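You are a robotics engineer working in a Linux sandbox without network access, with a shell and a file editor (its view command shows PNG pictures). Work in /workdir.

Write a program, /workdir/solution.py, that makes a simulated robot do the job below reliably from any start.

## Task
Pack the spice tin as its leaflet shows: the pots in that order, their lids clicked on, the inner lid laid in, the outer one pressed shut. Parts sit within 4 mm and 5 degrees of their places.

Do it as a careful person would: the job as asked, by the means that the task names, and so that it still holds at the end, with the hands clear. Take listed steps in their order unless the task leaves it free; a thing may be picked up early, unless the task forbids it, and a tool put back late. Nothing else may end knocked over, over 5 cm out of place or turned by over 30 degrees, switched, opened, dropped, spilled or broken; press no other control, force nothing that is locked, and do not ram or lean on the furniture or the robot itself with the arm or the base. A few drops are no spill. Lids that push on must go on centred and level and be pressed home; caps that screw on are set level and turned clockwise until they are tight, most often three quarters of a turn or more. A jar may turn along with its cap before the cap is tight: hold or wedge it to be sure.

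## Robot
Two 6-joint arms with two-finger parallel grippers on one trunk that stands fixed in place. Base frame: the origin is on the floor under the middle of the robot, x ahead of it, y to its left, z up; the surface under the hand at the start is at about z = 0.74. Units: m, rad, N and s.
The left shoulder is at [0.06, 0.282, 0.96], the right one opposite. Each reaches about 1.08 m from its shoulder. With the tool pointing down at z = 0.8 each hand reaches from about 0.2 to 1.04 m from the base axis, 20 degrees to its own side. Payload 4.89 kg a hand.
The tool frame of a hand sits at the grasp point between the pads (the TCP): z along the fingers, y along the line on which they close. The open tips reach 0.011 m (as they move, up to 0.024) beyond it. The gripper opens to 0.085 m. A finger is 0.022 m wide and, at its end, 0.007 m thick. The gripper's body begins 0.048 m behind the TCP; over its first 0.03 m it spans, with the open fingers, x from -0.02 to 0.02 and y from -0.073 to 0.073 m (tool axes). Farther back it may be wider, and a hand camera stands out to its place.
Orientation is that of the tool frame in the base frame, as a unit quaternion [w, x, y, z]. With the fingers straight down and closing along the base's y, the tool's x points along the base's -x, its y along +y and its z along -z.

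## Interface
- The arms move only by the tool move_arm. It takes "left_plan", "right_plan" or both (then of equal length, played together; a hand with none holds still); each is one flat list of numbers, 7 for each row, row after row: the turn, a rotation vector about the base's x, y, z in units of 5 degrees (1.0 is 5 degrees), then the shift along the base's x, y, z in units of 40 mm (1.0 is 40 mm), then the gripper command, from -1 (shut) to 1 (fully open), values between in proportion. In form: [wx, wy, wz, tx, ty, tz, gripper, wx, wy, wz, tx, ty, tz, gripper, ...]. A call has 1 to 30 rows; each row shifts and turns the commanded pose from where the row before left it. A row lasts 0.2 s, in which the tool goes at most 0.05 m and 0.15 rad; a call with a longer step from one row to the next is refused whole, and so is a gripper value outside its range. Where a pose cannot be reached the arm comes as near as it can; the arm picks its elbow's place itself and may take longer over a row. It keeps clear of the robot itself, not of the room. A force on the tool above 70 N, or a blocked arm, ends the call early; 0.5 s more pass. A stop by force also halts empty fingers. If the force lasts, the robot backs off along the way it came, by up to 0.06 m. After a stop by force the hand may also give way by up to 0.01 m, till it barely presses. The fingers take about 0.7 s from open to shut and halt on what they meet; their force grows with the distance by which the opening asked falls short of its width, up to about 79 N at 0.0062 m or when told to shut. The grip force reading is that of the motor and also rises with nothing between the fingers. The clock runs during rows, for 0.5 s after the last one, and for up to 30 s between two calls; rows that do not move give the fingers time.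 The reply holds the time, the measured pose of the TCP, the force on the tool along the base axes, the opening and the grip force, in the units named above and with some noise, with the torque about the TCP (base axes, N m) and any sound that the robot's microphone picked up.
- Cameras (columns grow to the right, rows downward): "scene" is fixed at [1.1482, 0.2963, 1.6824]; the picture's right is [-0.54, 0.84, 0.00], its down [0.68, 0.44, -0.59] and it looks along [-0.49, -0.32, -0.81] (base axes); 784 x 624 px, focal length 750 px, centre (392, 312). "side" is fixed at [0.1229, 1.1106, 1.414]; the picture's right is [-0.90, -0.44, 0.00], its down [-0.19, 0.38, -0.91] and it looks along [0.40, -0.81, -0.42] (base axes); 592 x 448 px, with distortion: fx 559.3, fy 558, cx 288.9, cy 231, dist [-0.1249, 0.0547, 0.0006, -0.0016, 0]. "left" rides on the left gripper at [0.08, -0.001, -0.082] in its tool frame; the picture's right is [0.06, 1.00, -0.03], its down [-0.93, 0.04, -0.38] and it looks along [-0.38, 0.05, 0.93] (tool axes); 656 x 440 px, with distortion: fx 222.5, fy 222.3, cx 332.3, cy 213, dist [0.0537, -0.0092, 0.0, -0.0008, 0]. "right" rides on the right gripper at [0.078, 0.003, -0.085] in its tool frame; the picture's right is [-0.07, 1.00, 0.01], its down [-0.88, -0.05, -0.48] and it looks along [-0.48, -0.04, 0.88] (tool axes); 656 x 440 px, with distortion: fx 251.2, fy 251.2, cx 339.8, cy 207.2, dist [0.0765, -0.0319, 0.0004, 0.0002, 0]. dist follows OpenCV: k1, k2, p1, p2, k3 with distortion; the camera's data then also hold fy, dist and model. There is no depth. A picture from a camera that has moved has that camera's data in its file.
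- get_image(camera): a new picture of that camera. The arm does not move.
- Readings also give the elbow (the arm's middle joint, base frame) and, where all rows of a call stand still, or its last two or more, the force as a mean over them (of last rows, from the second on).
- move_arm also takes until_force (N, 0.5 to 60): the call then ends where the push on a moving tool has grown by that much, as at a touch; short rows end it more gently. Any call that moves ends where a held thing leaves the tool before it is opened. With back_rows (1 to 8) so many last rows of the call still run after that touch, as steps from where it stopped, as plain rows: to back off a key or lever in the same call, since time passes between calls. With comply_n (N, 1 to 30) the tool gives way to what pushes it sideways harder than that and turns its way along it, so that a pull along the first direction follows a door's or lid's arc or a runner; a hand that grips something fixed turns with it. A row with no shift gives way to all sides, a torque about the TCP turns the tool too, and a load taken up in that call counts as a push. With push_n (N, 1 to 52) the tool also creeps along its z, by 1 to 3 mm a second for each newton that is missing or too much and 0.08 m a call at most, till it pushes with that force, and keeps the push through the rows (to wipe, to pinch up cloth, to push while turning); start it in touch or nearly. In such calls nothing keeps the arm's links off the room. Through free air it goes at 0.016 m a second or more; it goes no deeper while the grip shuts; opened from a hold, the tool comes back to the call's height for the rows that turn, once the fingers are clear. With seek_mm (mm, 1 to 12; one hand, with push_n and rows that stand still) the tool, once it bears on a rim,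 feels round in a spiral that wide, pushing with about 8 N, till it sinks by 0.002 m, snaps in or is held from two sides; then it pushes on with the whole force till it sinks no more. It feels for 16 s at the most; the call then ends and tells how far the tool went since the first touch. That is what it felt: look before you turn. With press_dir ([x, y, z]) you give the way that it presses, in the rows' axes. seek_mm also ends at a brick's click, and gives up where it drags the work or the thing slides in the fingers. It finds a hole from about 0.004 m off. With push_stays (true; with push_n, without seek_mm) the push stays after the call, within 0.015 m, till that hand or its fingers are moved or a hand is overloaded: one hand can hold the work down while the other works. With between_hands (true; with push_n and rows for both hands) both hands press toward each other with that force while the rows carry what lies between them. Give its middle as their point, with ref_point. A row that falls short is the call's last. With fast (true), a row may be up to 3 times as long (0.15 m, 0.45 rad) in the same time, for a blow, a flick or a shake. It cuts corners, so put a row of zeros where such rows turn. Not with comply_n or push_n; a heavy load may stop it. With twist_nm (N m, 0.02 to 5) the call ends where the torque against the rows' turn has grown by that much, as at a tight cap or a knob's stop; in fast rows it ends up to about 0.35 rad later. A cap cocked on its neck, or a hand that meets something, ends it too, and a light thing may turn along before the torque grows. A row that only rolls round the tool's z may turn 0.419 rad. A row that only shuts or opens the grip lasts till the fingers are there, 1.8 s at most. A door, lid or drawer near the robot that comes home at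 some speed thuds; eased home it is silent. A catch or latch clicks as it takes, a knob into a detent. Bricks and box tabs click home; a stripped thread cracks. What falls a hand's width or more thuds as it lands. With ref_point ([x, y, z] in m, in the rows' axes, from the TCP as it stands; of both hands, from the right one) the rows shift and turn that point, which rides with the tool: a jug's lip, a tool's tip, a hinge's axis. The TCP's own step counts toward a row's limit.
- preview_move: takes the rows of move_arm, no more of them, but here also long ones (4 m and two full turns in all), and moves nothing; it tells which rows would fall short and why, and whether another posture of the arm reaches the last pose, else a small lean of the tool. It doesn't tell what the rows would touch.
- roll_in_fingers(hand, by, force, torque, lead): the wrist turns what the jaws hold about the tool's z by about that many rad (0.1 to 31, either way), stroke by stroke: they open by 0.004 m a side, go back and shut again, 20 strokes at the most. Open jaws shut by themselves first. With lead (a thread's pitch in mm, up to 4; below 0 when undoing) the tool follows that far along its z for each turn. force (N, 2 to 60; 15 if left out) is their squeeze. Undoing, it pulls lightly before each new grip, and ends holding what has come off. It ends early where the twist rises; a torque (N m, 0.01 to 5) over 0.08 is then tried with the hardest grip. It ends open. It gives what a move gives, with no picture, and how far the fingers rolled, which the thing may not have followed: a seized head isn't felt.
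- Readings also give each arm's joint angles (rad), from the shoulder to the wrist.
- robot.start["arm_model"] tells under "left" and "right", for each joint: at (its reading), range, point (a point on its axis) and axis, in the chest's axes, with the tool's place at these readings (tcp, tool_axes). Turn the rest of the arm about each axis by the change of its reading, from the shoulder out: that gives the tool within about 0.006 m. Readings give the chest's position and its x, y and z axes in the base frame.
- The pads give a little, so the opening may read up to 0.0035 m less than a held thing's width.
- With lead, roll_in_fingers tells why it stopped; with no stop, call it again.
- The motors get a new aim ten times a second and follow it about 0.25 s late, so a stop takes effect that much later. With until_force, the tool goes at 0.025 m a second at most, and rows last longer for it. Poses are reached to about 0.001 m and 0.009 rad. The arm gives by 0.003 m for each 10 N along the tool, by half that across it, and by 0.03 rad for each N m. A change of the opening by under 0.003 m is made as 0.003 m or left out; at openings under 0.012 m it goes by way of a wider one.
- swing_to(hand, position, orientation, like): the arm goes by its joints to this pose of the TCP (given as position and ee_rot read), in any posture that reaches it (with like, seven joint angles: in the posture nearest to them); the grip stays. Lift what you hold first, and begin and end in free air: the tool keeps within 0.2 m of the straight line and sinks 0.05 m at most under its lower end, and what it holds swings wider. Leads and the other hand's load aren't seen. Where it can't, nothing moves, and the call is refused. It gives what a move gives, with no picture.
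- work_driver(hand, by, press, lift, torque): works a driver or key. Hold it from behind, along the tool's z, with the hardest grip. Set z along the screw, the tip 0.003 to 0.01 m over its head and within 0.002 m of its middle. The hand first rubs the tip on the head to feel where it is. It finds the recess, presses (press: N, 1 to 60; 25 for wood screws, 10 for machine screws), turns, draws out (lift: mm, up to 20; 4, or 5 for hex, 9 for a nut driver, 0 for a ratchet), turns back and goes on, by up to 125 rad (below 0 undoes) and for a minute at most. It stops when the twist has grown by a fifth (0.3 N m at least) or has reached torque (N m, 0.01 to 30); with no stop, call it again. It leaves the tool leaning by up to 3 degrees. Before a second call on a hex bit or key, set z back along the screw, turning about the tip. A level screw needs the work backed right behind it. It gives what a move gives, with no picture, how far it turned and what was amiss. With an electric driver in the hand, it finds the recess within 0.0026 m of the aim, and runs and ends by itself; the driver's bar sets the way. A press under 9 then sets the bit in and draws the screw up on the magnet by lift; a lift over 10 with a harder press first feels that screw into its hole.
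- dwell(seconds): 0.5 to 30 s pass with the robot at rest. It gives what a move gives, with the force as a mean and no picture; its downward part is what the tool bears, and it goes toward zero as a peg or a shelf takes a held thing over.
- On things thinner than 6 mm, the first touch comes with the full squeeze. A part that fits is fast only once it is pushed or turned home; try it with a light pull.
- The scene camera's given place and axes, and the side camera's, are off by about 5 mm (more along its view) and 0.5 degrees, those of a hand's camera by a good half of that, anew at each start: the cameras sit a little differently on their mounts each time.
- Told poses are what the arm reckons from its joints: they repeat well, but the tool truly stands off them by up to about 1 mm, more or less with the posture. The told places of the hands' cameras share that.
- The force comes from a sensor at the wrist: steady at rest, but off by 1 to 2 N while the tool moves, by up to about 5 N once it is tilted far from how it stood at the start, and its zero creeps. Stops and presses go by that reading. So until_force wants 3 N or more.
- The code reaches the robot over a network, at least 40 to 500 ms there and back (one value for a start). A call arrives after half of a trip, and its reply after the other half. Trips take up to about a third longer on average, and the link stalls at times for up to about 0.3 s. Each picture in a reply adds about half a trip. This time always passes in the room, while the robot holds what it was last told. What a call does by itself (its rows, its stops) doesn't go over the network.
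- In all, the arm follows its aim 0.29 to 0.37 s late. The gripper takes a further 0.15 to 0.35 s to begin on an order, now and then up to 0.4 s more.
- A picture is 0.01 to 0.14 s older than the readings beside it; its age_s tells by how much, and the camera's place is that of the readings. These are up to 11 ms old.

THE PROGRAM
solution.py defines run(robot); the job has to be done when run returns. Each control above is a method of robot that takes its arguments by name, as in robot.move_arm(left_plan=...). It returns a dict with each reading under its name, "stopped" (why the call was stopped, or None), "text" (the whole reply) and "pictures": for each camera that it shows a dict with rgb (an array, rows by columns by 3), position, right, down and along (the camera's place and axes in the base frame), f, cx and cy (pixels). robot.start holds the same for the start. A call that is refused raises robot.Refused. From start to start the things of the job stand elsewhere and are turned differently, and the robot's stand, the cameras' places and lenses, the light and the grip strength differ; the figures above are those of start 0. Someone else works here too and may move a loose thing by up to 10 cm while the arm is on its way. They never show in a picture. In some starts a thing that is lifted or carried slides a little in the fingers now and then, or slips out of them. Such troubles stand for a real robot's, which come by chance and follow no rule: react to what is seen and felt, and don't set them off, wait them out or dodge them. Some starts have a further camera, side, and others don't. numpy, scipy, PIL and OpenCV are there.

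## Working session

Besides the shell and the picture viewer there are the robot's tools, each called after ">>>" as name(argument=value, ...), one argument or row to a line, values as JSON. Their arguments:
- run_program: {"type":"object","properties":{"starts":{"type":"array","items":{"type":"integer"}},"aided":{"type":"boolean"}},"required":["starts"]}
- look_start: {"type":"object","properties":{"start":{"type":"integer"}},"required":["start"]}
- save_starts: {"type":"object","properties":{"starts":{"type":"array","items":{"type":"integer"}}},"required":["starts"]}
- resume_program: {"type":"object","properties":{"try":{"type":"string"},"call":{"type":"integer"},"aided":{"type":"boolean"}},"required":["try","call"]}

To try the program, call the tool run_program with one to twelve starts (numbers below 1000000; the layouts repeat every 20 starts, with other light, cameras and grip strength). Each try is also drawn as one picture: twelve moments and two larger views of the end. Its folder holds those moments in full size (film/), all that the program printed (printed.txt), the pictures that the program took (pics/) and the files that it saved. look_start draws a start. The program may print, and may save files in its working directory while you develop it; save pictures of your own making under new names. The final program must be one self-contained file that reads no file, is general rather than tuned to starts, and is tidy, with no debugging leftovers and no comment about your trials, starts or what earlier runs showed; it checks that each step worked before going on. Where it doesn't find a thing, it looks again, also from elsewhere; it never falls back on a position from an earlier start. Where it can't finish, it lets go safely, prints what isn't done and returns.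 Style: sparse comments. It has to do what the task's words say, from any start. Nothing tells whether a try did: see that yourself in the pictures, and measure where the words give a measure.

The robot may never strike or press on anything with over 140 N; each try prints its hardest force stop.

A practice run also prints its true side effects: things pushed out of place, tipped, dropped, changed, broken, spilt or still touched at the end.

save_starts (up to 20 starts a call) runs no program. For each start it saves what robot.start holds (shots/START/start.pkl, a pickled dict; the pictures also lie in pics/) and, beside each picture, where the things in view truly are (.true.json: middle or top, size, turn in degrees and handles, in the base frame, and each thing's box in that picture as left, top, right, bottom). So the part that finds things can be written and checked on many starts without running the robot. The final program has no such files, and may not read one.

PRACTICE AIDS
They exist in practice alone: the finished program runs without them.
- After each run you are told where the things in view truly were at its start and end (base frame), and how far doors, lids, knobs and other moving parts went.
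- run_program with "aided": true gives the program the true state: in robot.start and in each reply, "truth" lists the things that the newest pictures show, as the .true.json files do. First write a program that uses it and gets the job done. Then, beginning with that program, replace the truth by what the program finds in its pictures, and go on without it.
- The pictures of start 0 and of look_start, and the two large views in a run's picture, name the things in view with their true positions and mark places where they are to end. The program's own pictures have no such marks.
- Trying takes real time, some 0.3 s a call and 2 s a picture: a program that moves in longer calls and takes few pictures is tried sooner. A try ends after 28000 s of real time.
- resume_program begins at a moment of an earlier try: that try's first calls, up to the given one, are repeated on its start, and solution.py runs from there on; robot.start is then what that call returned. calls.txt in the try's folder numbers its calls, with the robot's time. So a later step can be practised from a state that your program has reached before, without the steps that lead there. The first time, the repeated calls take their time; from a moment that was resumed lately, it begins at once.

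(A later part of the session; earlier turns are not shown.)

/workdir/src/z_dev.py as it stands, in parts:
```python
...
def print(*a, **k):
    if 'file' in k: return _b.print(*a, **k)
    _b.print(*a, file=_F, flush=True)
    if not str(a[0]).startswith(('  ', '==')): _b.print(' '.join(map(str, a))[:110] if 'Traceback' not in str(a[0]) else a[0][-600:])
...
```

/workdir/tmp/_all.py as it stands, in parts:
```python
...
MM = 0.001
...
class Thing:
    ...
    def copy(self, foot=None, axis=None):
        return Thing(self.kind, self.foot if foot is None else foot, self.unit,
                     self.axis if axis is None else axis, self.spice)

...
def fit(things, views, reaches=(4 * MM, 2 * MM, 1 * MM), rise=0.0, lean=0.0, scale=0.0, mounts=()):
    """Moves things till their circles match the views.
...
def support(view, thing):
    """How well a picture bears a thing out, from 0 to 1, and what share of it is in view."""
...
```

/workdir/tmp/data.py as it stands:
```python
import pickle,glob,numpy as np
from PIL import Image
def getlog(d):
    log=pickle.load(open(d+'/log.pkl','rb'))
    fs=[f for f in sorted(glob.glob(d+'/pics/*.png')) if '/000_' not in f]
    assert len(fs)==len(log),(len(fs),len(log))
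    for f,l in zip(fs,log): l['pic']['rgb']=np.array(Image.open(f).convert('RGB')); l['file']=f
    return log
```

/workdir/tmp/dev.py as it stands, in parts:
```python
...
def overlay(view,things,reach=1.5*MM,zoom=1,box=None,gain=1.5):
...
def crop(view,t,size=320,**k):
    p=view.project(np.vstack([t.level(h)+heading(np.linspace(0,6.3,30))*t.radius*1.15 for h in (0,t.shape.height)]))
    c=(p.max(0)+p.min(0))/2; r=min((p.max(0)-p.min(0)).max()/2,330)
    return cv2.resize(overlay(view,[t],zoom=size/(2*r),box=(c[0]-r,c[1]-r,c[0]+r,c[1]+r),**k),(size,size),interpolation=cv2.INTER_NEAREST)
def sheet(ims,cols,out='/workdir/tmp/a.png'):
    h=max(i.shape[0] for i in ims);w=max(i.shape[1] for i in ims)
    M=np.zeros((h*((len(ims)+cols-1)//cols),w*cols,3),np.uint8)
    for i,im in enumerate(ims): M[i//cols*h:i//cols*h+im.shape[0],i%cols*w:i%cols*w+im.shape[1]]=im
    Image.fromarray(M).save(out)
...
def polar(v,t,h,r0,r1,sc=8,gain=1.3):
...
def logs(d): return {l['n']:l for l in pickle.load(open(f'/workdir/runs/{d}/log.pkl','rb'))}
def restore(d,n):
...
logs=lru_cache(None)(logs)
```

>>> run_program(
  starts=[1,2,4,6,7,9,10,11],
  aided=true,
)

```text
start 1: the program ran to its end; ended at 800 s after 431 calls; force stops 0; side effects: none; picture: runs/014_start1/film.png
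truly, at the start (base frame, m): round steel spice tin middle [0.753, -0.006, 0.791], turned 92.0 degrees; red chilli pot middle [0.734, -0.16, 0.772], turned -177.0 degrees; yellow turmeric pot middle [0.579, 0.012, 0.772], turned -123.0 degrees; black mustard pot middle [0.591, 0.101, 0.772], turned -89.0 degrees; orange lentil pot middle [0.841, 0.152, 0.772], turned 153.0 degrees; brown cumin pot middle [0.713, 0.143, 0.772], turned 131.0 degrees; green cardamom pot middle [0.592, -0.166, 0.772], turned 155.0 degrees; white salt pot middle [0.576, -0.075, 0.772], turned -117.0 degrees; clear inner lid middle [0.735, 0.29, 0.762], turned -142.0 degrees; clear pot lid middle [0.844, -0.166, 0.764], turned -41.0 degrees; clear pot lid middle [0.601, 0.171, 0.764], turned 118.0 degrees; clear pot lid middle [0.592, -0.235, 0.764], turned -94.0 degrees; clear pot lid middle [0.579, 0.236, 0.764], turned 39.0 degrees; clear pot lid middle [0.615, -0.304, 0.764], turned 2.0 degrees; clear pot lid middle [0.561, 0.319, 0.764], turned -81.0 degrees; clear pot lid middle [0.62, -0.377, 0.764], turned 129.0 degrees
truly, at the end (base frame, m): round steel spice tin middle [0.754, -0.005, 0.791], turned 92.0 degrees; red chilli pot middle [0.783, 0.045, 0.776], turned -164.0 degrees; yellow turmeric pot middle [0.812, -0.005, 0.776], turned -153.0 degrees; black mustard pot middle [0.783, -0.056, 0.776], turned -135.0 degrees; orange lentil pot middle [0.725, -0.056, 0.776], turned 46.0 degrees; brown cumin pot middle [0.696, -0.006, 0.776], turned -16.0 degrees; green cardamom pot middle [0.725, 0.045, 0.776], turned -101.0 degrees; white salt pot middle [0.754, -0.006, 0.776], turned -118.0 degrees; clear inner lid middle [0.754, -0.006, 0.819], turned -157.0 degrees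; clear pot lid middle [0.783, -0.056, 0.799], turned -100.0 degrees; clear pot lid middle [0.812, -0.005, 0.799], turned 119.0 degrees; clear pot lid middle [0.696, -0.006, 0.799], turned 71.0 degrees; clear pot lid middle [0.783, 0.045, 0.799], turned 84.0 degrees; clear pot lid middle [0.725, -0.056, 0.799], turned -87.0 degrees; clear pot lid middle [0.725, 0.045, 0.799], turned 70.0 degrees; clear pot lid middle [0.754, -0.006, 0.799], turned 174.0 degrees
The tin is packed and shut.
cpu 30 calls 431 time 799.7

start 2: the program ran to its end; ended at 763 s after 438 calls; force stops 0; side effects: none; picture: runs/014_start2/film.png
truly, at the start (base frame, m): round steel spice tin middle [0.697, -0.14, 0.791], turned 89.0 degrees; yellow turmeric pot middle [0.524, -0.07, 0.773], turned 133.0 degrees; green cardamom pot middle [0.466, 0.027, 0.769], turned -102.0 degrees; black mustard pot middle [0.501, -0.239, 0.773], turned 86.0 degrees; red chilli pot middle [0.652, 0.024, 0.773], turned -142.0 degrees; brown cumin pot middle [0.741, 0.03, 0.773], turned 51.0 degrees; orange lentil pot middle [0.629, -0.281, 0.773], turned 9.0 degrees; white salt pot middle [0.447, -0.147, 0.763], turned 177.0 degrees; clear inner lid middle [0.695, 0.18, 0.764], turned 1.0 degrees; clear pot lid middle [0.737, -0.272, 0.766], turned 98.0 degrees; clear pot lid middle [0.542, 0.123, 0.766], turned -147.0 degrees; clear pot lid middle [0.523, -0.304, 0.766], turned 102.0 degrees; clear pot lid middle [0.547, 0.189, 0.766], turned -59.0 degrees; clear pot lid middle [0.506, -0.387, 0.766], turned -144.0 degrees; clear pot lid middle [0.525, 0.29, 0.766], turned 53.0 degrees; clear pot lid middle [0.49, -0.462, 0.766], turned 115.0 degrees
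truly, at the end (base frame, m): round steel spice tin middle [0.698, -0.14, 0.791], turned 89.0 degrees; yellow turmeric pot middle [0.724, -0.093, 0.777], turned 164.0 degrees; green cardamom pot middle [0.752, -0.14, 0.777], turned 105.0 degrees; black mustard pot middle [0.724, -0.188, 0.777], turned 26.0 degrees; red chilli pot middle [0.671, -0.188, 0.777], turned 69.0 degrees; brown cumin pot middle [0.643, -0.14, 0.777], turned 21.0 degrees; orange lentil pot middle [0.67, -0.093, 0.777], turned 115.0 degrees; white salt pot middle [0.699, -0.14, 0.777], turned 178.0 degrees; clear inner lid middle [0.698, -0.14, 0.817], turned -13.0 degrees; clear pot lid middle [0.724, -0.188, 0.798], turned 83.0 degrees; clear pot lid middle [0.724, -0.093, 0.798], turned -87.0 degrees; clear pot lid middle [0.752, -0.14, 0.798], turned 102.0 degrees; clear pot lid middle [0.67, -0.093, 0.798], turned 92.0 degrees; clear pot lid middle [0.643, -0.14, 0.798], turned 21.0 degrees; clear pot lid middle [0.699, -0.14, 0.798], turned -157.0 degrees; clear pot lid middle [0.671, -0.188, 0.798], turned 56.0 degrees
packing pot 2: the place of the green pot is out of reach
The tin is packed and shut.
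cpu 31 calls 438 time 762.7

start 4: the program ran to its end; ended at 369 s after 155 calls; force stops 0; side effects: none; picture: runs/014_start4/film.png
truly, at the start (base frame, m): round steel spice tin middle [0.735, 0.07, 0.785], turned 91.0 degrees; green cardamom pot middle [0.565, 0.11, 0.767], turned 91.0 degrees; brown cumin pot middle [0.688, 0.258, 0.767], turned 4.0 degrees; black mustard pot middle [0.796, 0.25, 0.767], turned -137.0 degrees; yellow turmeric pot middle [0.54, 0.029, 0.767], turned -52.0 degrees; red chilli pot middle [0.559, -0.05, 0.767], turned 131.0 degrees; orange lentil pot middle [0.543, 0.196, 0.767], turned -41.0 degrees; white salt pot middle [0.705, -0.057, 0.767], turned 133.0 degrees; clear inner lid middle [0.75, 0.374, 0.757], turned -113.0 degrees; clear pot lid middle [0.804, -0.049, 0.76], turned -179.0 degrees; clear pot lid middle [0.548, 0.289, 0.76], turned 49.0 degrees; clear pot lid middle [0.571, -0.119, 0.76], turned 128.0 degrees; clear pot lid middle [0.555, 0.371, 0.76], turned -77.0 degrees; clear pot lid middle [0.583, -0.186, 0.76], turned -28.0 degrees; clear pot lid middle [0.54, 0.475, 0.76], turned -20.0 degrees; clear pot lid middle [0.54, -0.285, 0.76], turned 100.0 degrees
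truly, at the end (base frame, m): round steel spice tin middle [0.735, 0.07, 0.785], turned 91.0 degrees; green cardamom pot middle [0.565, 0.11, 0.767], turned 91.0 degrees; brown cumin pot middle [0.688, 0.258, 0.767], turned 4.0 degrees; black mustard pot middle [0.796, 0.25, 0.767], turned -137.0 degrees; yellow turmeric pot middle [0.54, 0.029, 0.767], turned -52.0 degrees; red chilli pot middle [0.559, -0.05, 0.767], turned 131.0 degrees; orange lentil pot middle [0.543, 0.196, 0.767], turned -41.0 degrees; white salt pot middle [0.705, -0.057, 0.767], turned 133.0 degrees; clear inner lid middle [0.75, 0.374, 0.757], turned -113.0 degrees; clear pot lid middle [0.804, -0.049, 0.76], turned -179.0 degrees; clear pot lid middle [0.548, 0.289, 0.76], turned 49.0 degrees; clear pot lid middle [0.571, -0.119, 0.76], turned 128.0 degrees; clear pot lid middle [0.555, 0.371, 0.76], turned -77.0 degrees; clear pot lid middle [0.583, -0.186, 0.76], turned -28.0 degrees; clear pot lid middle [0.54, 0.475, 0.76], turned -20.0 degrees; clear pot lid middle [0.54, -0.285, 0.76], turned 100.0 degrees
finding the kit and reading the leaflet: the leaflet could not be read
finding the kit and reading the leaflet: the leaflet could not be read
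finding the kit and reading the leaflet: the leaflet could not be read
finding the kit and reading the leaflet: the leaflet could not be read
Not done: finding the kit and reading the leaflet; packing pot 1; packing pot 2; packing pot 3; packing pot 4;
cpu 77 calls 155 time 368.6

start 6: the program ran to its end; ended at 766 s after 423 calls; force stops 0; side effects: none; picture: runs/014_start6/film.png
truly, at the start (base frame, m): round steel spice tin middle [0.771, -0.034, 0.776], turned 91.0 degrees; yellow turmeric pot middle [0.935, 0.158, 0.749], turned 95.0 degrees; red chilli pot middle [0.626, 0.084, 0.759], turned 58.0 degrees; brown cumin pot middle [0.599, -0.065, 0.759], turned -60.0 degrees; black mustard pot middle [0.602, 0.008, 0.759], turned -169.0 degrees; orange lentil pot middle [0.759, 0.113, 0.759], turned -83.0 degrees; green cardamom pot middle [0.747, -0.183, 0.759], turned -175.0 degrees; white salt pot middle [0.615, -0.128, 0.759], turned 44.0 degrees; clear inner lid middle [0.775, 0.275, 0.749], turned 18.0 degrees; clear pot lid middle [0.829, -0.192, 0.752], turned -86.0 degrees; clear pot lid middle [0.637, 0.165, 0.752], turned -115.0 degrees; clear pot lid middle [0.589, -0.215, 0.752], turned -119.0 degrees; clear pot lid middle [0.62, 0.273, 0.752], turned -62.0 degrees; clear pot lid middle [0.615, -0.286, 0.752], turned 12.0 degrees; clear pot lid middle [0.626, 0.351, 0.752], turned 57.0 degrees; clear pot lid middle [0.578, -0.385, 0.752], turned -132.0 degrees
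truly, at the end (base frame, m): round steel spice tin middle [0.771, -0.034, 0.776], turned 91.0 degrees; yellow turmeric pot middle [0.797, 0.012, 0.762], turned 170.0 degrees; red chilli pot middle [0.825, -0.033, 0.762], turned 29.0 degrees; brown cumin pot middle [0.799, -0.08, 0.762], turned 165.0 degrees; black mustard pot middle [0.745, -0.08, 0.762], turned 43.0 degrees; orange lentil pot middle [0.718, -0.035, 0.762], turned 141.0 degrees; green cardamom pot middle [0.744, 0.012, 0.762], turned -101.0 degrees; white salt pot middle [0.772, -0.035, 0.762], turned 44.0 degrees; clear inner lid middle [0.772, -0.035, 0.803], turned -13.0 degrees; clear pot lid middle [0.799, -0.08, 0.783], turned -146.0 degrees; clear pot lid middle [0.825, -0.033, 0.783], turned -115.0 degrees; clear pot lid middle [0.744, 0.012, 0.783], turned -27.0 degrees; clear pot lid middle [0.797, 0.012, 0.783], turned -15.0 degrees; clear pot lid middle [0.718, -0.035, 0.783], turned 178.0 degrees; clear pot lid middle [0.772, -0.035, 0.783], turned -48.0 degrees; clear pot lid middle [0.745, -0.08, 0.783], turned -160.0 degrees
The tin is packed and shut.
cpu 32 calls 423 time 766.2

start 7: the program ran to its end; ended at 706 s after 437 calls; force stops 0; side effects: none; picture: runs/014_start7/film.png
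truly, at the start (base frame, m): round steel spice tin middle [0.696, -0.123, 0.791], turned 69.0 degrees; brown cumin pot middle [0.512, -0.043, 0.772], turned 135.0 degrees; yellow turmeric pot middle [0.772, 0.023, 0.772], turned 61.0 degrees; green cardamom pot middle [0.665, 0.064, 0.772], turned 142.0 degrees; red chilli pot middle [0.549, 0.032, 0.772], turned 25.0 degrees; orange lentil pot middle [0.507, -0.124, 0.772], turned -104.0 degrees; black mustard pot middle [0.52, -0.198, 0.772], turned 50.0 degrees; white salt pot middle [0.628, -0.251, 0.772], turned -153.0 degrees; clear inner lid middle [0.741, 0.195, 0.762], turned 115.0 degrees; clear pot lid middle [0.727, -0.291, 0.764], turned -52.0 degrees; clear pot lid middle [0.542, 0.116, 0.764], turned -49.0 degrees; clear pot lid middle [0.475, -0.286, 0.764], turned -159.0 degrees; clear pot lid middle [0.573, 0.212, 0.764], turned -141.0 degrees; clear pot lid middle [0.501, -0.373, 0.764], turned 164.0 degrees; clear pot lid middle [0.591, 0.289, 0.764], turned 0.0 degrees; clear pot lid middle [0.456, -0.473, 0.764], turned 90.0 degrees
truly, at the end (base frame, m): round steel spice tin middle [0.697, -0.123, 0.791], turned 69.0 degrees; brown cumin pot middle [0.726, -0.071, 0.776], turned 166.0 degrees; yellow turmeric pot middle [0.755, -0.123, 0.776], turned 31.0 degrees; green cardamom pot middle [0.726, -0.173, 0.776], turned 51.0 degrees; red chilli pot middle [0.667, -0.173, 0.776], turned -125.0 degrees; orange lentil pot middle [0.638, -0.123, 0.776], turned -117.0 degrees; black mustard pot middle [0.667, -0.072, 0.776], turned 110.0 degrees; white salt pot middle [0.697, -0.123, 0.776], turned -168.0 degrees; clear inner lid middle [0.697, -0.122, 0.82], turned 85.0 degrees; clear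 pot lid middle [0.726, -0.173, 0.799], turned -97.0 degrees; clear pot lid middle [0.755, -0.123, 0.799], turned -63.0 degrees; clear pot lid middle [0.638, -0.123, 0.799], turned 7.0 degrees; clear pot lid middle [0.726, -0.071, 0.799], turned -20.0 degrees; clear pot lid middle [0.667, -0.173, 0.799], turned 91.0 degrees; clear pot lid middle [0.667, -0.072, 0.799], turned -118.0 degrees; clear pot lid middle [0.697, -0.123, 0.799], turned 151.0 degrees
clicking the lid onto pot 4: the tin was not found
The tin is packed and shut.
cpu 29 calls 437 time 705.9

start 9: the program ran to its end; ended at 443 s after 200 calls; force stops 0; side effects: none; picture: runs/014_start9/film.png
truly, at the start (base frame, m): round steel spice tin middle [0.677, 0.048, 0.79], turned 110.0 degrees; orange lentil pot middle [0.645, 0.207, 0.771], turned -105.0 degrees; yellow turmeric pot middle [0.527, -0.031, 0.771], turned -61.0 degrees; green cardamom pot middle [0.731, 0.191, 0.771], turned -45.0 degrees; black mustard pot middle [0.655, -0.103, 0.771], turned 176.0 degrees; red chilli pot middle [0.495, 0.05, 0.771], turned 74.0 degrees; brown cumin pot middle [0.519, -0.102, 0.771], turned -54.0 degrees; white salt pot middle [0.489, 0.138, 0.771], turned -27.0 degrees; clear inner lid middle [0.664, 0.338, 0.761], turned -54.0 degrees; clear pot lid middle [0.766, -0.093, 0.764], turned 18.0 degrees; clear pot lid middle [0.472, 0.222, 0.764], turned 156.0 degrees; clear pot lid middle [0.555, -0.168, 0.764], turned -150.0 degrees; clear pot lid middle [0.458, 0.309, 0.764], turned -155.0 degrees; clear pot lid middle [0.57, -0.269, 0.764], turned 27.0 degrees; clear pot lid middle [0.477, 0.402, 0.764], turned -43.0 degrees; clear pot lid middle [0.562, -0.342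, 0.764], turned 174.0 degrees
truly, at the end (base frame, m): round steel spice tin middle [0.677, 0.048, 0.79], turned 110.0 degrees; orange lentil pot middle [0.707, 0.1, 0.775], turned -14.0 degrees; yellow turmeric pot middle [0.737, 0.048, 0.775], turned -105.0 degrees; green cardamom pot middle [0.707, -0.003, 0.775], turned -135.0 degrees; black mustard pot middle [0.648, -0.003, 0.775], turned 12.0 degrees; red chilli pot middle [0.618, 0.047, 0.775], turned -75.0 degrees; brown cumin pot middle [0.648, 0.099, 0.775], turned 51.0 degrees; white salt pot middle [0.678, 0.049, 0.775], turned -28.0 degrees; clear inner lid middle [0.664, 0.338, 0.761], turned -54.0 degrees; clear pot lid middle [0.766, -0.093, 0.764], turned 18.0 degrees; clear pot lid middle [0.472, 0.222, 0.764], turned 156.0 degrees; clear pot lid middle [0.555, -0.168, 0.764], turned -150.0 degrees; clear pot lid middle [0.458, 0.309, 0.764], turned -155.0 degrees; clear pot lid middle [0.57, -0.269, 0.764], turned 27.0 degrees; clear pot lid middle [0.477, 0.402, 0.764], turned -43.0 degrees; clear pot lid middle [0.562, -0.342, 0.764], turned 174.0 degrees
packing pot 7: the white pot is not seen in its place
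packing pot 7: there is no way to bring the white pot to its place
packing pot 7: there is no way to bring the white pot to its place
packing pot 7: there is no way to bring the white pot to its place
Not done: packing pot 7; clicking the lid onto pot 1; clicking the lid onto pot 2; clicking the lid onto pot 3
cpu 107 calls 200 time 443.1

start 10: the program ran to its end; ended at 889 s after 464 calls; force stops 0; side effects: none; picture: runs/014_start10/film.png
truly, at the start (base frame, m): round steel spice tin middle [0.857, 0.074, 0.794], turned 88.0 degrees; black mustard pot middle [0.777, 0.206, 0.775], turned -158.0 degrees; red chilli pot middle [0.665, 0.074, 0.775], turned 37.0 degrees; orange lentil pot middle [0.71, -0.084, 0.775], turned 86.0 degrees; green cardamom pot middle [0.699, 0.005, 0.775], turned -63.0 degrees; yellow turmeric pot middle [0.679, 0.148, 0.775], turned -16.0 degrees; brown cumin pot middle [0.83, -0.126, 0.775], turned -173.0 degrees; white salt pot middle [0.862, 0.234, 0.775], turned 0.0 degrees; clear inner lid middle [0.823, 0.383, 0.766], turned 116.0 degrees; clear pot lid middle [0.927, -0.11, 0.768], turned 120.0 degrees; clear pot lid middle [0.634, 0.24, 0.768], turned 116.0 degrees; clear pot lid middle [0.683, -0.159, 0.768], turned -76.0 degrees; clear pot lid middle [0.653, 0.311, 0.768], turned -57.0 degrees; clear pot lid middle [0.725, -0.256, 0.768], turned -155.0 degrees; clear pot lid middle [0.647, 0.398, 0.768], turned 27.0 degrees; clear pot lid middle [0.712, -0.342, 0.768], turned -149.0 degrees
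truly, at the end (base frame, m): round steel spice tin middle [0.858, 0.074, 0.794], turned 88.0 degrees; black mustard pot middle [0.887, 0.123, 0.779], turned -80.0 degrees; red chilli pot middle [0.914, 0.074, 0.779], turned 99.0 degrees; orange lentil pot middle [0.886, 0.025, 0.779], turned 56.0 degrees; green cardamom pot middle [0.83, 0.025, 0.779], turned -154.0 degrees; yellow turmeric pot middle [0.801, 0.074, 0.779], turned 0.0 degrees; brown cumin pot middle [0.829, 0.123, 0.779], turned -21.0 degrees; white salt pot middle [0.858, 0.075, 0.779], turned 29.0 degrees; clear inner lid middle [0.858, 0.075, 0.822], turned 101.0 degrees; clear pot lid middle [0.886, 0.025, 0.802], turned 119.0 degrees; clear pot lid middle [0.914, 0.074, 0.802], turned 101.0 degrees; clear pot lid middle [0.801, 0.074, 0.802], turned 59.0 degrees; clear pot lid middle [0.887, 0.123, 0.802], turned -31.0 degrees; clear pot lid middle [0.83, 0.025, 0.802], turned 101.0 degrees; clear pot lid middle [0.829, 0.123, 0.802], turned 177.0 degrees; clear pot lid middle [0.858, 0.075, 0.802], turned -59.0 degrees
packing pot 7: the white pot slipped out of the fingers
clicking the lid onto pot 4: the pot lid slipped out of the fingers
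pressing the outer lid shut: the place of the outer lid is out of reach
pressing the outer lid shut: the place of the outer lid is out of reach
pressing the outer lid shut: the place of the outer lid is out of reach
pressing the outer lid shut: the outer lid slipped out of the fingers
Not done: pressing the outer lid shut
cpu 29 calls 464 time 889.0

start 11: the program ran to its end; ended at 762 s after 446 calls; force stops 0; side effects: none; picture: runs/014_start11/film.png
truly, at the start (base frame, m): round steel spice tin middle [0.776, 0.015, 0.782], turned 79.0 degrees; black mustard pot middle [0.626, 0.048, 0.765], turned 39.0 degrees; brown cumin pot middle [0.747, 0.147, 0.765], turned 69.0 degrees; yellow turmeric pot middle [0.616, -0.032, 0.765], turned 55.0 degrees; red chilli pot middle [0.632, -0.107, 0.765], turned -6.0 degrees; green cardamom pot middle [0.621, 0.12, 0.765], turned 93.0 degrees; orange lentil pot middle [0.885, 0.181, 0.765], turned -47.0 degrees; white salt pot middle [0.76, -0.155, 0.765], turned 158.0 degrees; clear inner lid middle [0.797, 0.296, 0.755], turned -8.0 degrees; clear pot lid middle [0.846, -0.156, 0.758], turned -88.0 degrees; clear pot lid middle [0.604, 0.207, 0.758], turned 152.0 degrees; clear pot lid middle [0.62, -0.208, 0.758], turned 104.0 degrees; clear pot lid middle [0.594, 0.29, 0.758], turned 118.0 degrees; clear pot lid middle [0.634, -0.279, 0.758], turned -163.0 degrees; clear pot lid middle [0.622, 0.367, 0.758], turned 125.0 degrees; clear pot lid middle [0.654, -0.372, 0.758], turned 176.0 degrees
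truly, at the end (base frame, m): round steel spice tin middle [0.777, 0.015, 0.782], turned 79.0 degrees; black mustard pot middle [0.804, 0.061, 0.768], turned 143.0 degrees; brown cumin pot middle [0.83, 0.016, 0.768], turned 109.0 degrees; yellow turmeric pot middle [0.803, -0.03, 0.768], turned 41.0 degrees; red chilli pot middle [0.751, -0.03, 0.768], turned -139.0 degrees; green cardamom pot middle [0.723, 0.015, 0.768], turned -74.0 degrees; orange lentil pot middle [0.751, 0.061, 0.768], turned 76.0 degrees; white salt pot middle [0.776, 0.015, 0.768], turned 157.0 degrees; clear inner lid middle [0.778, 0.015, 0.808], turned -24.0 degrees; clear pot lid middle [0.803, -0.03, 0.789], turned -163.0 degrees; clear pot lid middle [0.83, 0.016, 0.789], turned 151.0 degrees; clear pot lid middle [0.723, 0.015, 0.789], turned 118.0 degrees; clear pot lid middle [0.804, 0.061, 0.789], turned 163.0 degrees; clear pot lid middle [0.751, -0.03, 0.789], turned 105.0 degrees; clear pot lid middle [0.751, 0.061, 0.789], turned -40.0 degrees; clear pot lid middle [0.776, 0.015, 0.789], turned -94.0 degrees
The tin is packed and shut.
cpu 30 calls 446 time 762.0
```

```bash
cd /workdir && grep -h -E "^  lid|SLIDE" runs/014_start*/dev.txt; echo; grep -B4 -A7 "slipped" runs/014_start10/dev.txt | cut -c1-170 | head -26; sed -n '/pressing the outer/,$p' runs/014_start10/dev.txt | cut -c1-150; echo; grep -B7 -A3 "tin was not" runs/014_start7/dev.txt | cut -c1-150;  grep -B4 -A3 "out of reach" runs/014_start2/dev.txt | cut -c1-150; grep -B3 -A2 "not seen" runs/014_start9/dev.txt | cut -c1-150
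```

```text
  lid 403 [ 0.2  0.2 -0.1] tilt 0.0
  lid 429 [1.1 0.1 0.6] tilt 0.0
  SLIDE 132 brown pot [-1.4  2.3]
  lid 420 [ 0.5 -0.4 -0.6] tilt 0.0
  SLIDE 367 white pot [-1.1 -1.9]
  lid 418 [0.4 0.2 1.6] tilt 0.0
  lid 444 [-0.1 -0.   0.4] tilt 0.0
  lid 411 [-0.9  0.7  0.2] tilt 0.0
  lid 436 [ 0.4 -0.3  0.5] tilt 0.0
  lid 395 [ 0.5 -0.5 -0.3] tilt 0.0
  lid 421 [-0.   0.   0.6] tilt 0.0
  lid 404 [-0.  -0.7  0.1] tilt 0.0
  lid 435 [0.9 0.5 0.3] tilt 0.0

== packing pot 7 call 176 t 352.2
  measure 180 white pot left lean 0 yaw -45 [861.9 234.4 758.2] err[-0.1  0.4  1. ] tilt 0/0
  took gap-w -1.9 F 83.5 dz 0.9
  !! 187 None stopped in row 4 (left hand): the held thing left the tool; the commanded pose is now the measured one
packing pot 7: the white pot slipped out of the fingers
  SEARCH white pot 187 189 white pot [860.8 231.4 758.1] err[-0.2 -0.5  0.9] tilt 0/0
  measure 193 white pot left lean 0 yaw -45 [860.7 231.7 757.8] err[-0.3 -0.3  0.6] tilt 0/0
  took gap-w -1.9 F 83.6 dz 0.5
  load 201 sup 0.42 change [-0.6 -1.  -1. ] [1.1 0.7] before err[-0.2  0.1  0.7] tilt 0/0 after err[-0.2 -0.8  1.6] tilt 1/0
  tin 201 True moved [ 0.2 -0.1] sup 0.50 0.69 err[ 0.4  0.3 -0.6] pots 0.6/84 0.6/0 0.8/91 0.8/87 0.9/55 1.1/91
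  lower 206 over 6.4 off [0.5 0. ]
  tin 210 True moved [0.4 0.3] sup 0.57 0.85 err[ 0.8  0.6 -0.6] pots 0.7/88 0.4/70 0.6/82 0.7/91 1.0/58 1.1/85 0.5/77
--
== clicking the lid onto pot 4 call 286 t 547.3
  measure 290 pot lid left lean 0 yaw 15 [647.  397.6 757.8] err[-0.  -0.4  0.2] tilt 0/0
  took gap-w 0.0 F 83.8 dz -0.0
  !! 297 thud stopped in row 11 (left hand): the held thing left the tool; the commanded pose is now the measured one
clicking the lid onto pot 4: the pot lid slipped out of the fingers
  SEARCH pot lid 297 299 pot lid [748.  261.5 757.9] err[0.  0.5 0.3] tilt 0/0
  measure 303 pot lid left lean 0 yaw 0 [747.9 261.5 757.6] err[-0.1  0.5  0. ] tilt 0/0
  took gap-w 0.0 F 84.2 dz -0.2
  load 311 sup 0.11 change [0. 0. 0.] [0. 0.] before err[-0.4 -0.1 -1.2] tilt 0/0 after err[-0.4 -0.1 -1.2] tilt 0/0
  tin 311 True moved [-0.1 -0. ] sup 0.47 0.51 err[ 0.2  0.4 -0.6] pots 0.5/0 0.3/52 0.9/51 0.6/81 1.3/69 1.6/81 0.6/42
  lower 316 over 0.3 off [0.  0.2]
  press True calls 2 moved [-0.2 -0.1 -1.2]
--
== pressing the outer lid shut call 420 t 798.8
  measure 425 outer lid right lean 10 yaw 0 [ 889.1 -262.2  757.7] 
  took gap-w 0.2 F 83.8 dz 0.0
pressing the outer lid shut: the place of the outer lid is out of reach
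  SETDOWN 435 outer lid [ 887.8 -255.6  757.1]
  measure 439 outer lid right lean 10 yaw 0 [ 888.  -256.   757.7] 
  took gap-w 0.2 F 83.9 dz 0.2
pressing the outer lid shut: the place of the outer lid is out of reach
  SETDOWN 449 outer lid [ 888.  -255.5  757.2]
  measure 453 outer lid right lean 10 yaw 0 [ 887.2 -256.   757.9] 
  took gap-w 0.2 F 84.2 dz 0.2
pressing the outer lid shut: the place of the outer lid is out of reach
  !! 460 None stopped in row 4 (right hand): the held thing left the tool; the commanded pose is now the measured one
pressing the outer lid shut: the outer lid slipped out of the fingers
== clearing the hands call 460 t 881.3
  SEARCH outer lid 460 462 outer lid [ 886.5 -255.4  758.1] 
Not done: pressing the outer lid shut
cpu 29 calls 464 time 889.0

  tin 251 True moved [-0.4  0.7] sup 0.62 0.55 err[ 0.7  0.4 -0.2] pots 0.3/66 0.7/44 0.7/91 0.9/72 1.5/91 1.2/77 1.9/37
  lower 256 over 1.0 off [-0.   0.7]
  press True calls 4 moved [-0.2  0.1 -1.3]
  tin 265 True moved [-0.1  0.1] sup 0.66 0.64 err[-0.4  0.5 -0.2] pots 0.4/62 0.6/49 0.3/70 0.9/75 1.4/82 1.2/77 1.9/26
== clicking the lid onto pot 4 call 265 t 426.1
  measure 269 pot lid left lean -25 yaw -105 [591.1 289.1 754.3] err[0.1 0.1 1.1] tilt 0/0
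  took gap-w -0.2 F 62.7 dz 0.2
clicking the lid onto pot 4: the tin was not found
  SETDOWN 279 pot lid [591.2 206.8 753.8]
  measure 283 pot lid left lean -5 yaw -45 [591.1 207.  753.8] err[0.1 0.  0.5] tilt 0/0
  took gap-w -0.2 F 62.8 dz -0.1
  measure 67 green pot left lean 0 yaw -30 [470.   25.8 751.1] err[-0.2 -0.6 -1.5] tilt 15/14
  took gap-w -1.5 F 55.8 dz -5.2
  load 75 sup 0.21 change [-0.4  0.5 -0.2] [-0.4 -0.6] before err[ 0.1 -0.2 -0.8] tilt 0/1 after err[ 0.6  0.  -0.6] tilt 1/1
  tin 75 True moved [0.4 0.1] sup 0.46 0.57 err[-0.1  0.3 -0.4] pots 0.7/87
packing pot 2: the place of the green pot is out of reach
  SETDOWN 79 green pot [606.9 -34.  755.2]
  measure 84 green pot right lean 0 yaw 105 [606.4 -33.8 756.1] err[-0.6  0.2 -0. ] tilt 0/0
  took gap-w -1.5 F 55.4 dz -0.2
  tin 186 True moved [-0.9 -0.2] sup 0.21 0.47 err[0.2 0.  0.7] ti pots 0.8/83 0.1/92 0.7/84 1.0/82 0.4/79 2.5/13
  lower 191 over 5.2 off [-0.2 -0. ]
  tin 195 True moved [ 0.1 -0.1] sup 0.31 0.65 err[ 0.3 -0.1  0.7] pots 0.8/82 0.1/89 0.7/85 1.1/84 0.4/80 1.3/52 1.8/18
packing pot 7: the white pot is not seen in its place
  SEARCH white pot 195 197 white pot [681.3  49.6 752.8] err[ 3.5  0.4 -3.6] tilt 1/0
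packing pot 7: there is no way to bring the white pot to its place
```

```bash
cd /workdir && cat > tmp/t1.py <<'E'
exec(open('/workdir/tmp/dev.py').read())
d='014_start4'; ns=list(logs(d)); print(ns[:24]); 
P,h,v,T=restore(d,ns[13]); print(P.leaflet.pose,P.tin.foot)
ims=[]
for n in ns[14:16]+ns[1:3]:
    P,h,v,T=restore(d,n); ims.append(overlay(v,[],gain=1.1))
d='014_start9'
n=[n for n,l in logs(d).items() if len(l['state']['packed'])==7][0]
P,h,v,T=restore(d,n); ims.append(overlay(v,[],gain=1)); ims.append(crop(v,P.packed[6],440,gain=1))
sheet(ims,3)
E
python tmp/t1.py; head -8 runs/014_start4/dev.txt | cut -c1-200
```

```text
[3, 5, 7, 10, 12, 14, 16, 18, 20, 22, 29, 31, 33, 35, 41, 43, 45, 48, 50, 52, 54, 56, 58, 60]
[ 0.95 -0.18  0.74  0.23  1.04  0.41] [0.73 0.07 0.75]
== finding the kit and reading the leaflet call 0 t 0
  scale 1.036 mat 0.7492
  stock [('red pot', 0.98), ('green pot', 0.98), ('yellow pot', 0.93), ('orange pot', 0.95), ('white pot', 0.88), ('black pot', 0.98), ('brown pot', 0.97), ('pot lid', 0.55), ('pot lid', 0.48), ('oute
  calib left k 1.0382 mat 0.7491 [-0.3  0.5 -1.4] [(1.041, 0.75)]
  calib right k 1.0375 mat 0.7489 [-1.1 -0.3  1.3] [(1.041, 0.75)]
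finding the kit and reading the leaflet: the leaflet could not be read
  scale 1.039 mat 0.7485
  stock [('red pot', 0.99), ('yellow pot', 0.93), ('green pot', 0.95), ('orange pot', 0.94), ('white pot', 0.82), ('black pot', 0.93), ('brown pot', 0.97), ('pot lid', 0.63), ('pot lid', 0.58), ('oute
```

View /workdir/tmp/a.png

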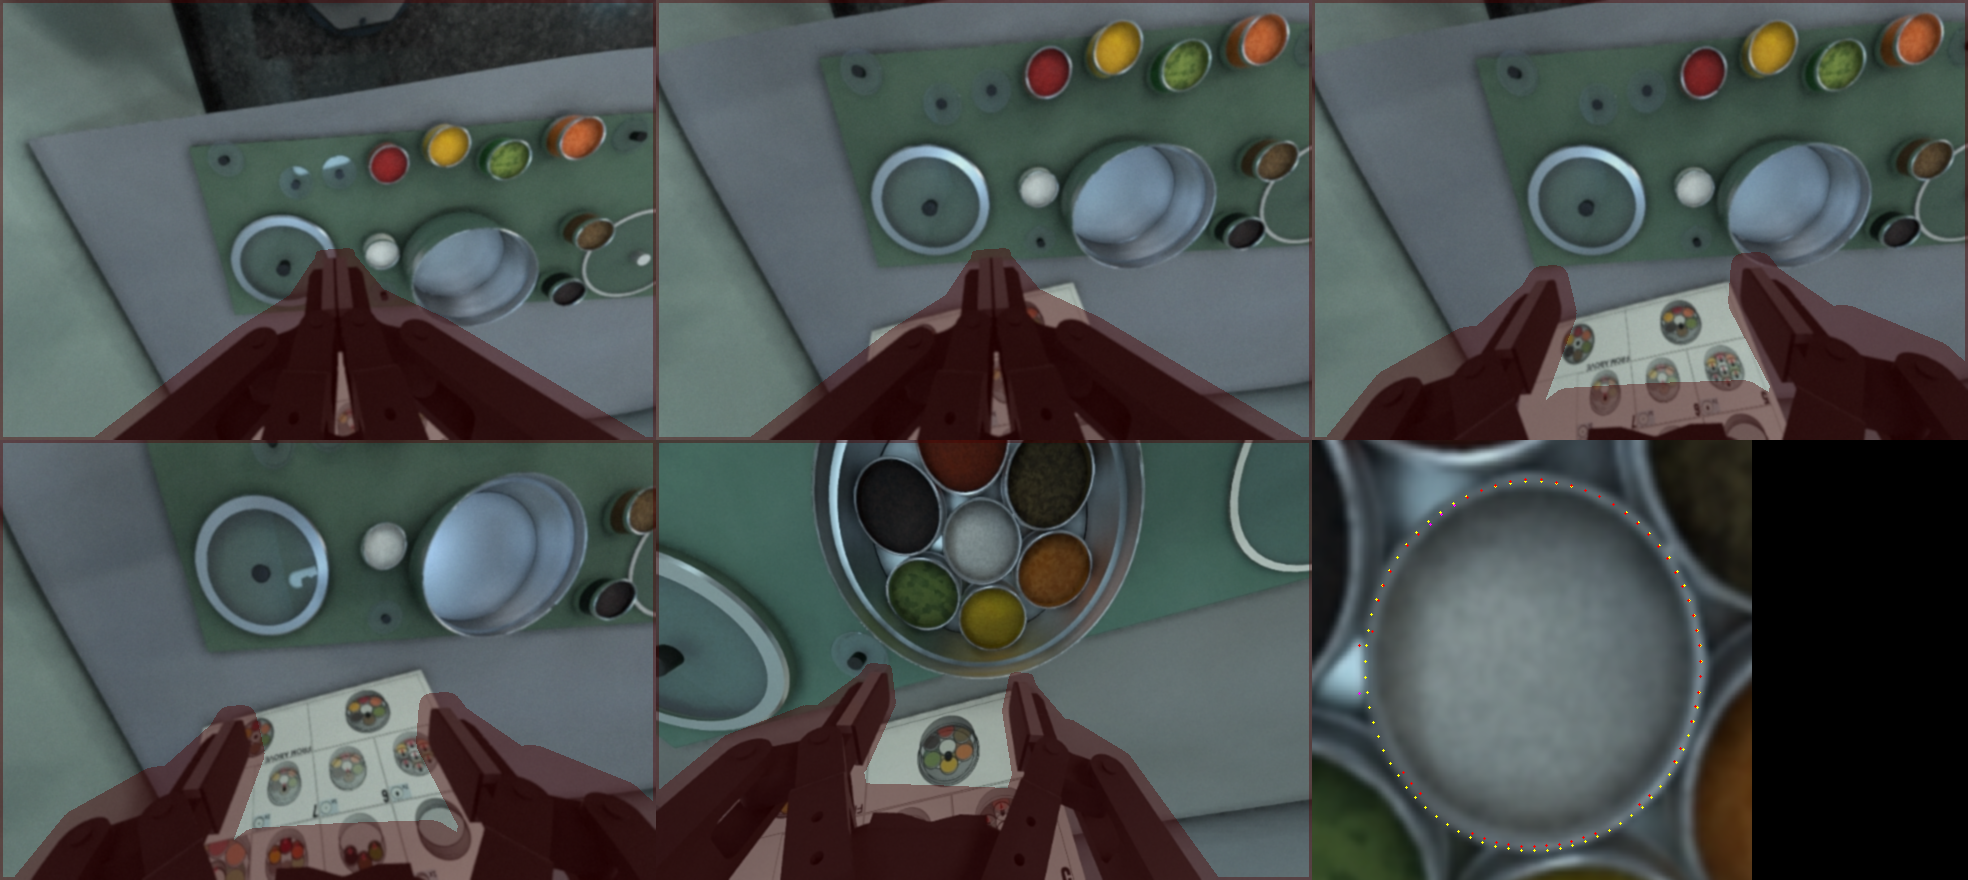

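```bash
cd /workdir && head -48 runs/014_start9/dev.txt | grep -v -E "took|==" | cut -c1-150; cat > tmp/t1.py <<'E'
exec(open('/workdir/tmp/dev.py').read())
d='014_start9'
P,h,v,T=restore(d,195)
for p in P.packed+[P.tin]:
    q=p.copy(); s0=support(v,q); fit([q],[v],np.array([2,1.5,1,1])*MM,rise=0.3*MM); s1=support(v,q)
    r=p.copy(); fit([r],[v],np.array([2,1.5,1,1])*MM,rise=5*MM)
    print(p,'%.2f %.2f'%(s0[0],s1[0]),(q.foot-p.foot)*1e3,'%.2f'%support(v,r)[0],(r.foot-p.foot)*1e3)
sheet([polar(v,P.packed[6],33,20,31),polar(v,P.packed[5],33,20,31),polar(v,P.tin,67.1,78,90),polar(v,P.tin,53,76,88)],1)
E
python tmp/t1.py
```

```text
  scale 1.111 mat 0.7502
  stock [('white pot', 0.93), ('yellow pot', 0.98), ('brown pot', 0.91), ('black pot', 0.91), ('red pot', 0.93), ('orange pot', 0.96), ('green pot', 0
  calib left k 1.1117 mat 0.7523 [ 0.3  0.3 -2.9] [(1.116, 0.753)]
  calib right k 1.1125 mat 0.7531 [-4.4  0.1 -2.5] [(1.116, 0.753)]
  order ['green', 'yellow', 'orange', 'brown', 'red', 'black', 'white']
  measure 46 green pot left lean 5 yaw 30 [731.2 191.6 752.5] err[0.2 0.6 0.1] tilt 0/0
  load 54 sup 0.81 change [-0.1  0.2  0.4] [ 0.  -0.1] before err[0.6 0.2 0.4] tilt 0/0 after err[0.8 0.1 0. ] tilt 0/0
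  tin 54 True moved [2.4 0.3] sup 0.42 0.47 err[ 0.6 -0.2  0.7] pots 
  lower 59 over -0.9 off [ 1.  -0.1]
  tin 63 True moved [-0.3  0.2] sup 0.51 0.64 err[0.4 0.  0.7] ti pots 0.7/74
  measure 68 yellow pot right lean 5 yaw 45 [527.5 -30.9 753.3] err[0.5 0.1 0.9] tilt 0/0
  load 76 sup 0.17 change [-0.7 -0.   0. ] [0.1 0. ] before err[ 0.4 -0.5  0.4] tilt 0/0 after err[ 1.1 -0.6  0.4] tilt 0/0
  tin 76 True moved [0.5 0. ] sup 0.63 0.48 err[0.8 0.1 0.7] ti pots 0.3/93
  lower 81 over 6.0 off [0.5 0.4]
  tin 85 True moved [0.2 0.4] sup 0.71 0.64 err[1.  0.5 0.7] ti pots 0.4/89 0.1/84
  measure 90 orange pot left lean 5 yaw -30 [644.9 207.4 752.7] err[-0.1  0.4  0.3] tilt 0/0
  load 98 sup 0.29 change [ 0.4 -1.2 -0.4] [0.5 1.3] before err[ 0.6  0.2 -0.1] tilt 0/0 after err[ 1.  -0.8  0.3] tilt 1/0
  tin 98 True moved [-0.8 -0.5] sup 0.34 0.47 err[0.2 0.  0.7] ti pots 0.3/92 0.4/80
  lower 103 over 7.5 off [-0.  -0.4]
  tin 107 True moved [-0.2 -0.1] sup 0.56 0.65 err[ 0.1 -0.1  0.7] pots 0.4/93 0.2/92 0.6/92
  measure 112 brown pot right lean 5 yaw 15 [ 519.5 -101.5  753.6] err[0.5 0.5 1.1] tilt 0/0
  load 120 sup 0.53 change [-0.8 -0.1  0.8] [0.1 0.3] before err[0.4 0.  0.6] tilt 0/0 after err[-0.   0.8 -0.1] tilt 0/0
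  tin 120 True moved [0.6 0.3] sup 0.77 0.49 err[0.7 0.2 0.7] ti pots 0.4/42 0.7/88 0.6/75
  lower 125 over 5.5 off [0.5 0.1]
  tin 129 True moved [-0.1  0.1] sup 0.73 0.64 err[0.6 0.3 0.7] ti pots 0.6/79 0.7/82 0.7/78 1.3/80
  measure 134 red pot left lean 5 yaw -30 [494.7  49.9 752.1] err[-0.3 -0.1 -0.4] tilt 0/0
  load 142 sup 0.83 change [-0.2  0.1 -0.1] [0.3 0.2] before err[-0.  -0.3 -0.3] tilt 0/0 after err[-0.1 -0.5 -0.2] tilt 0/0
  tin 142 True moved [-0.5 -0.6] sup 0.33 0.47 err[ 0.1 -0.3  0.7] pots 1.4/83 0.7/14 0.7/93 1.5/68
  lower 147 over 5.7 off [ 0.3 -0.6]
  tin 151 True moved [-0.1 -0.2] sup 0.49 0.65 err[ 0.  -0.5  0.7] pots 1.2/83 1.1/82 0.5/94 1.6/76 1.2/86
  measure 156 black pot right lean 5 yaw 45 [ 655.5 -103.   753.3] err[0.5 0.  0.9] tilt 0/0
  load 164 sup 0.56 change [-0.9  0.   0.8] [ 0.2 -0.2] before err[ 1.  -0.1  0.2] tilt 0/0 after err[ 0.6 -0.9 -0.5] tilt 0/0
  tin 164 True moved [0.9 0.6] sup 0.77 0.49 err[1.  0.2 0.7] ti pots 0.5/86 0.4/79 0.5/45 1.0/80 0.6/75
  lower 169 over 4.9 off [-0.1  0. ]
  tin 173 True moved [0.2 0. ] sup 0.81 0.64 err[1.2 0.2 0.7] ti pots 0.7/84 0.4/68 0.5/85 1.0/81 0.8/73 0.9/63
green pot 0.76 0.84 [-0.07 -0.13 -0.1 ] 0.86 [ 0.21 -0.42 -1.24]
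yellow pot 0.88 0.89 [ 0.09  0.1  -0.11] 0.85 [ 0.56  0.13 -1.27]
orange pot 0.83 0.84 [ 0.13 -0.03 -0.13] 0.95 [ 0.42  0.26 -1.29]
brown pot 0.76 0.88 [ 0.1  -0.13 -0.05] 0.92 [ 0.22  0.21 -1.26]
red pot 0.75 0.80 [ 0.1   0.05 -0.01] 0.92 [ 0.03 -0.18 -2.71]
black pot 0.21 0.48 [-0.08 -1.14 -0.05] 0.93 [-0.32 -2.24 -2.86]
white pot 0.48 0.52 [-0.33 -0.28 -0.07] 0.85 [-0.03  0.28 -3.24]
tin 0.37 0.80 [ 0.09 -0.1  -0.86] 0.81 [ 0.19 -0.12 -1.05]
```

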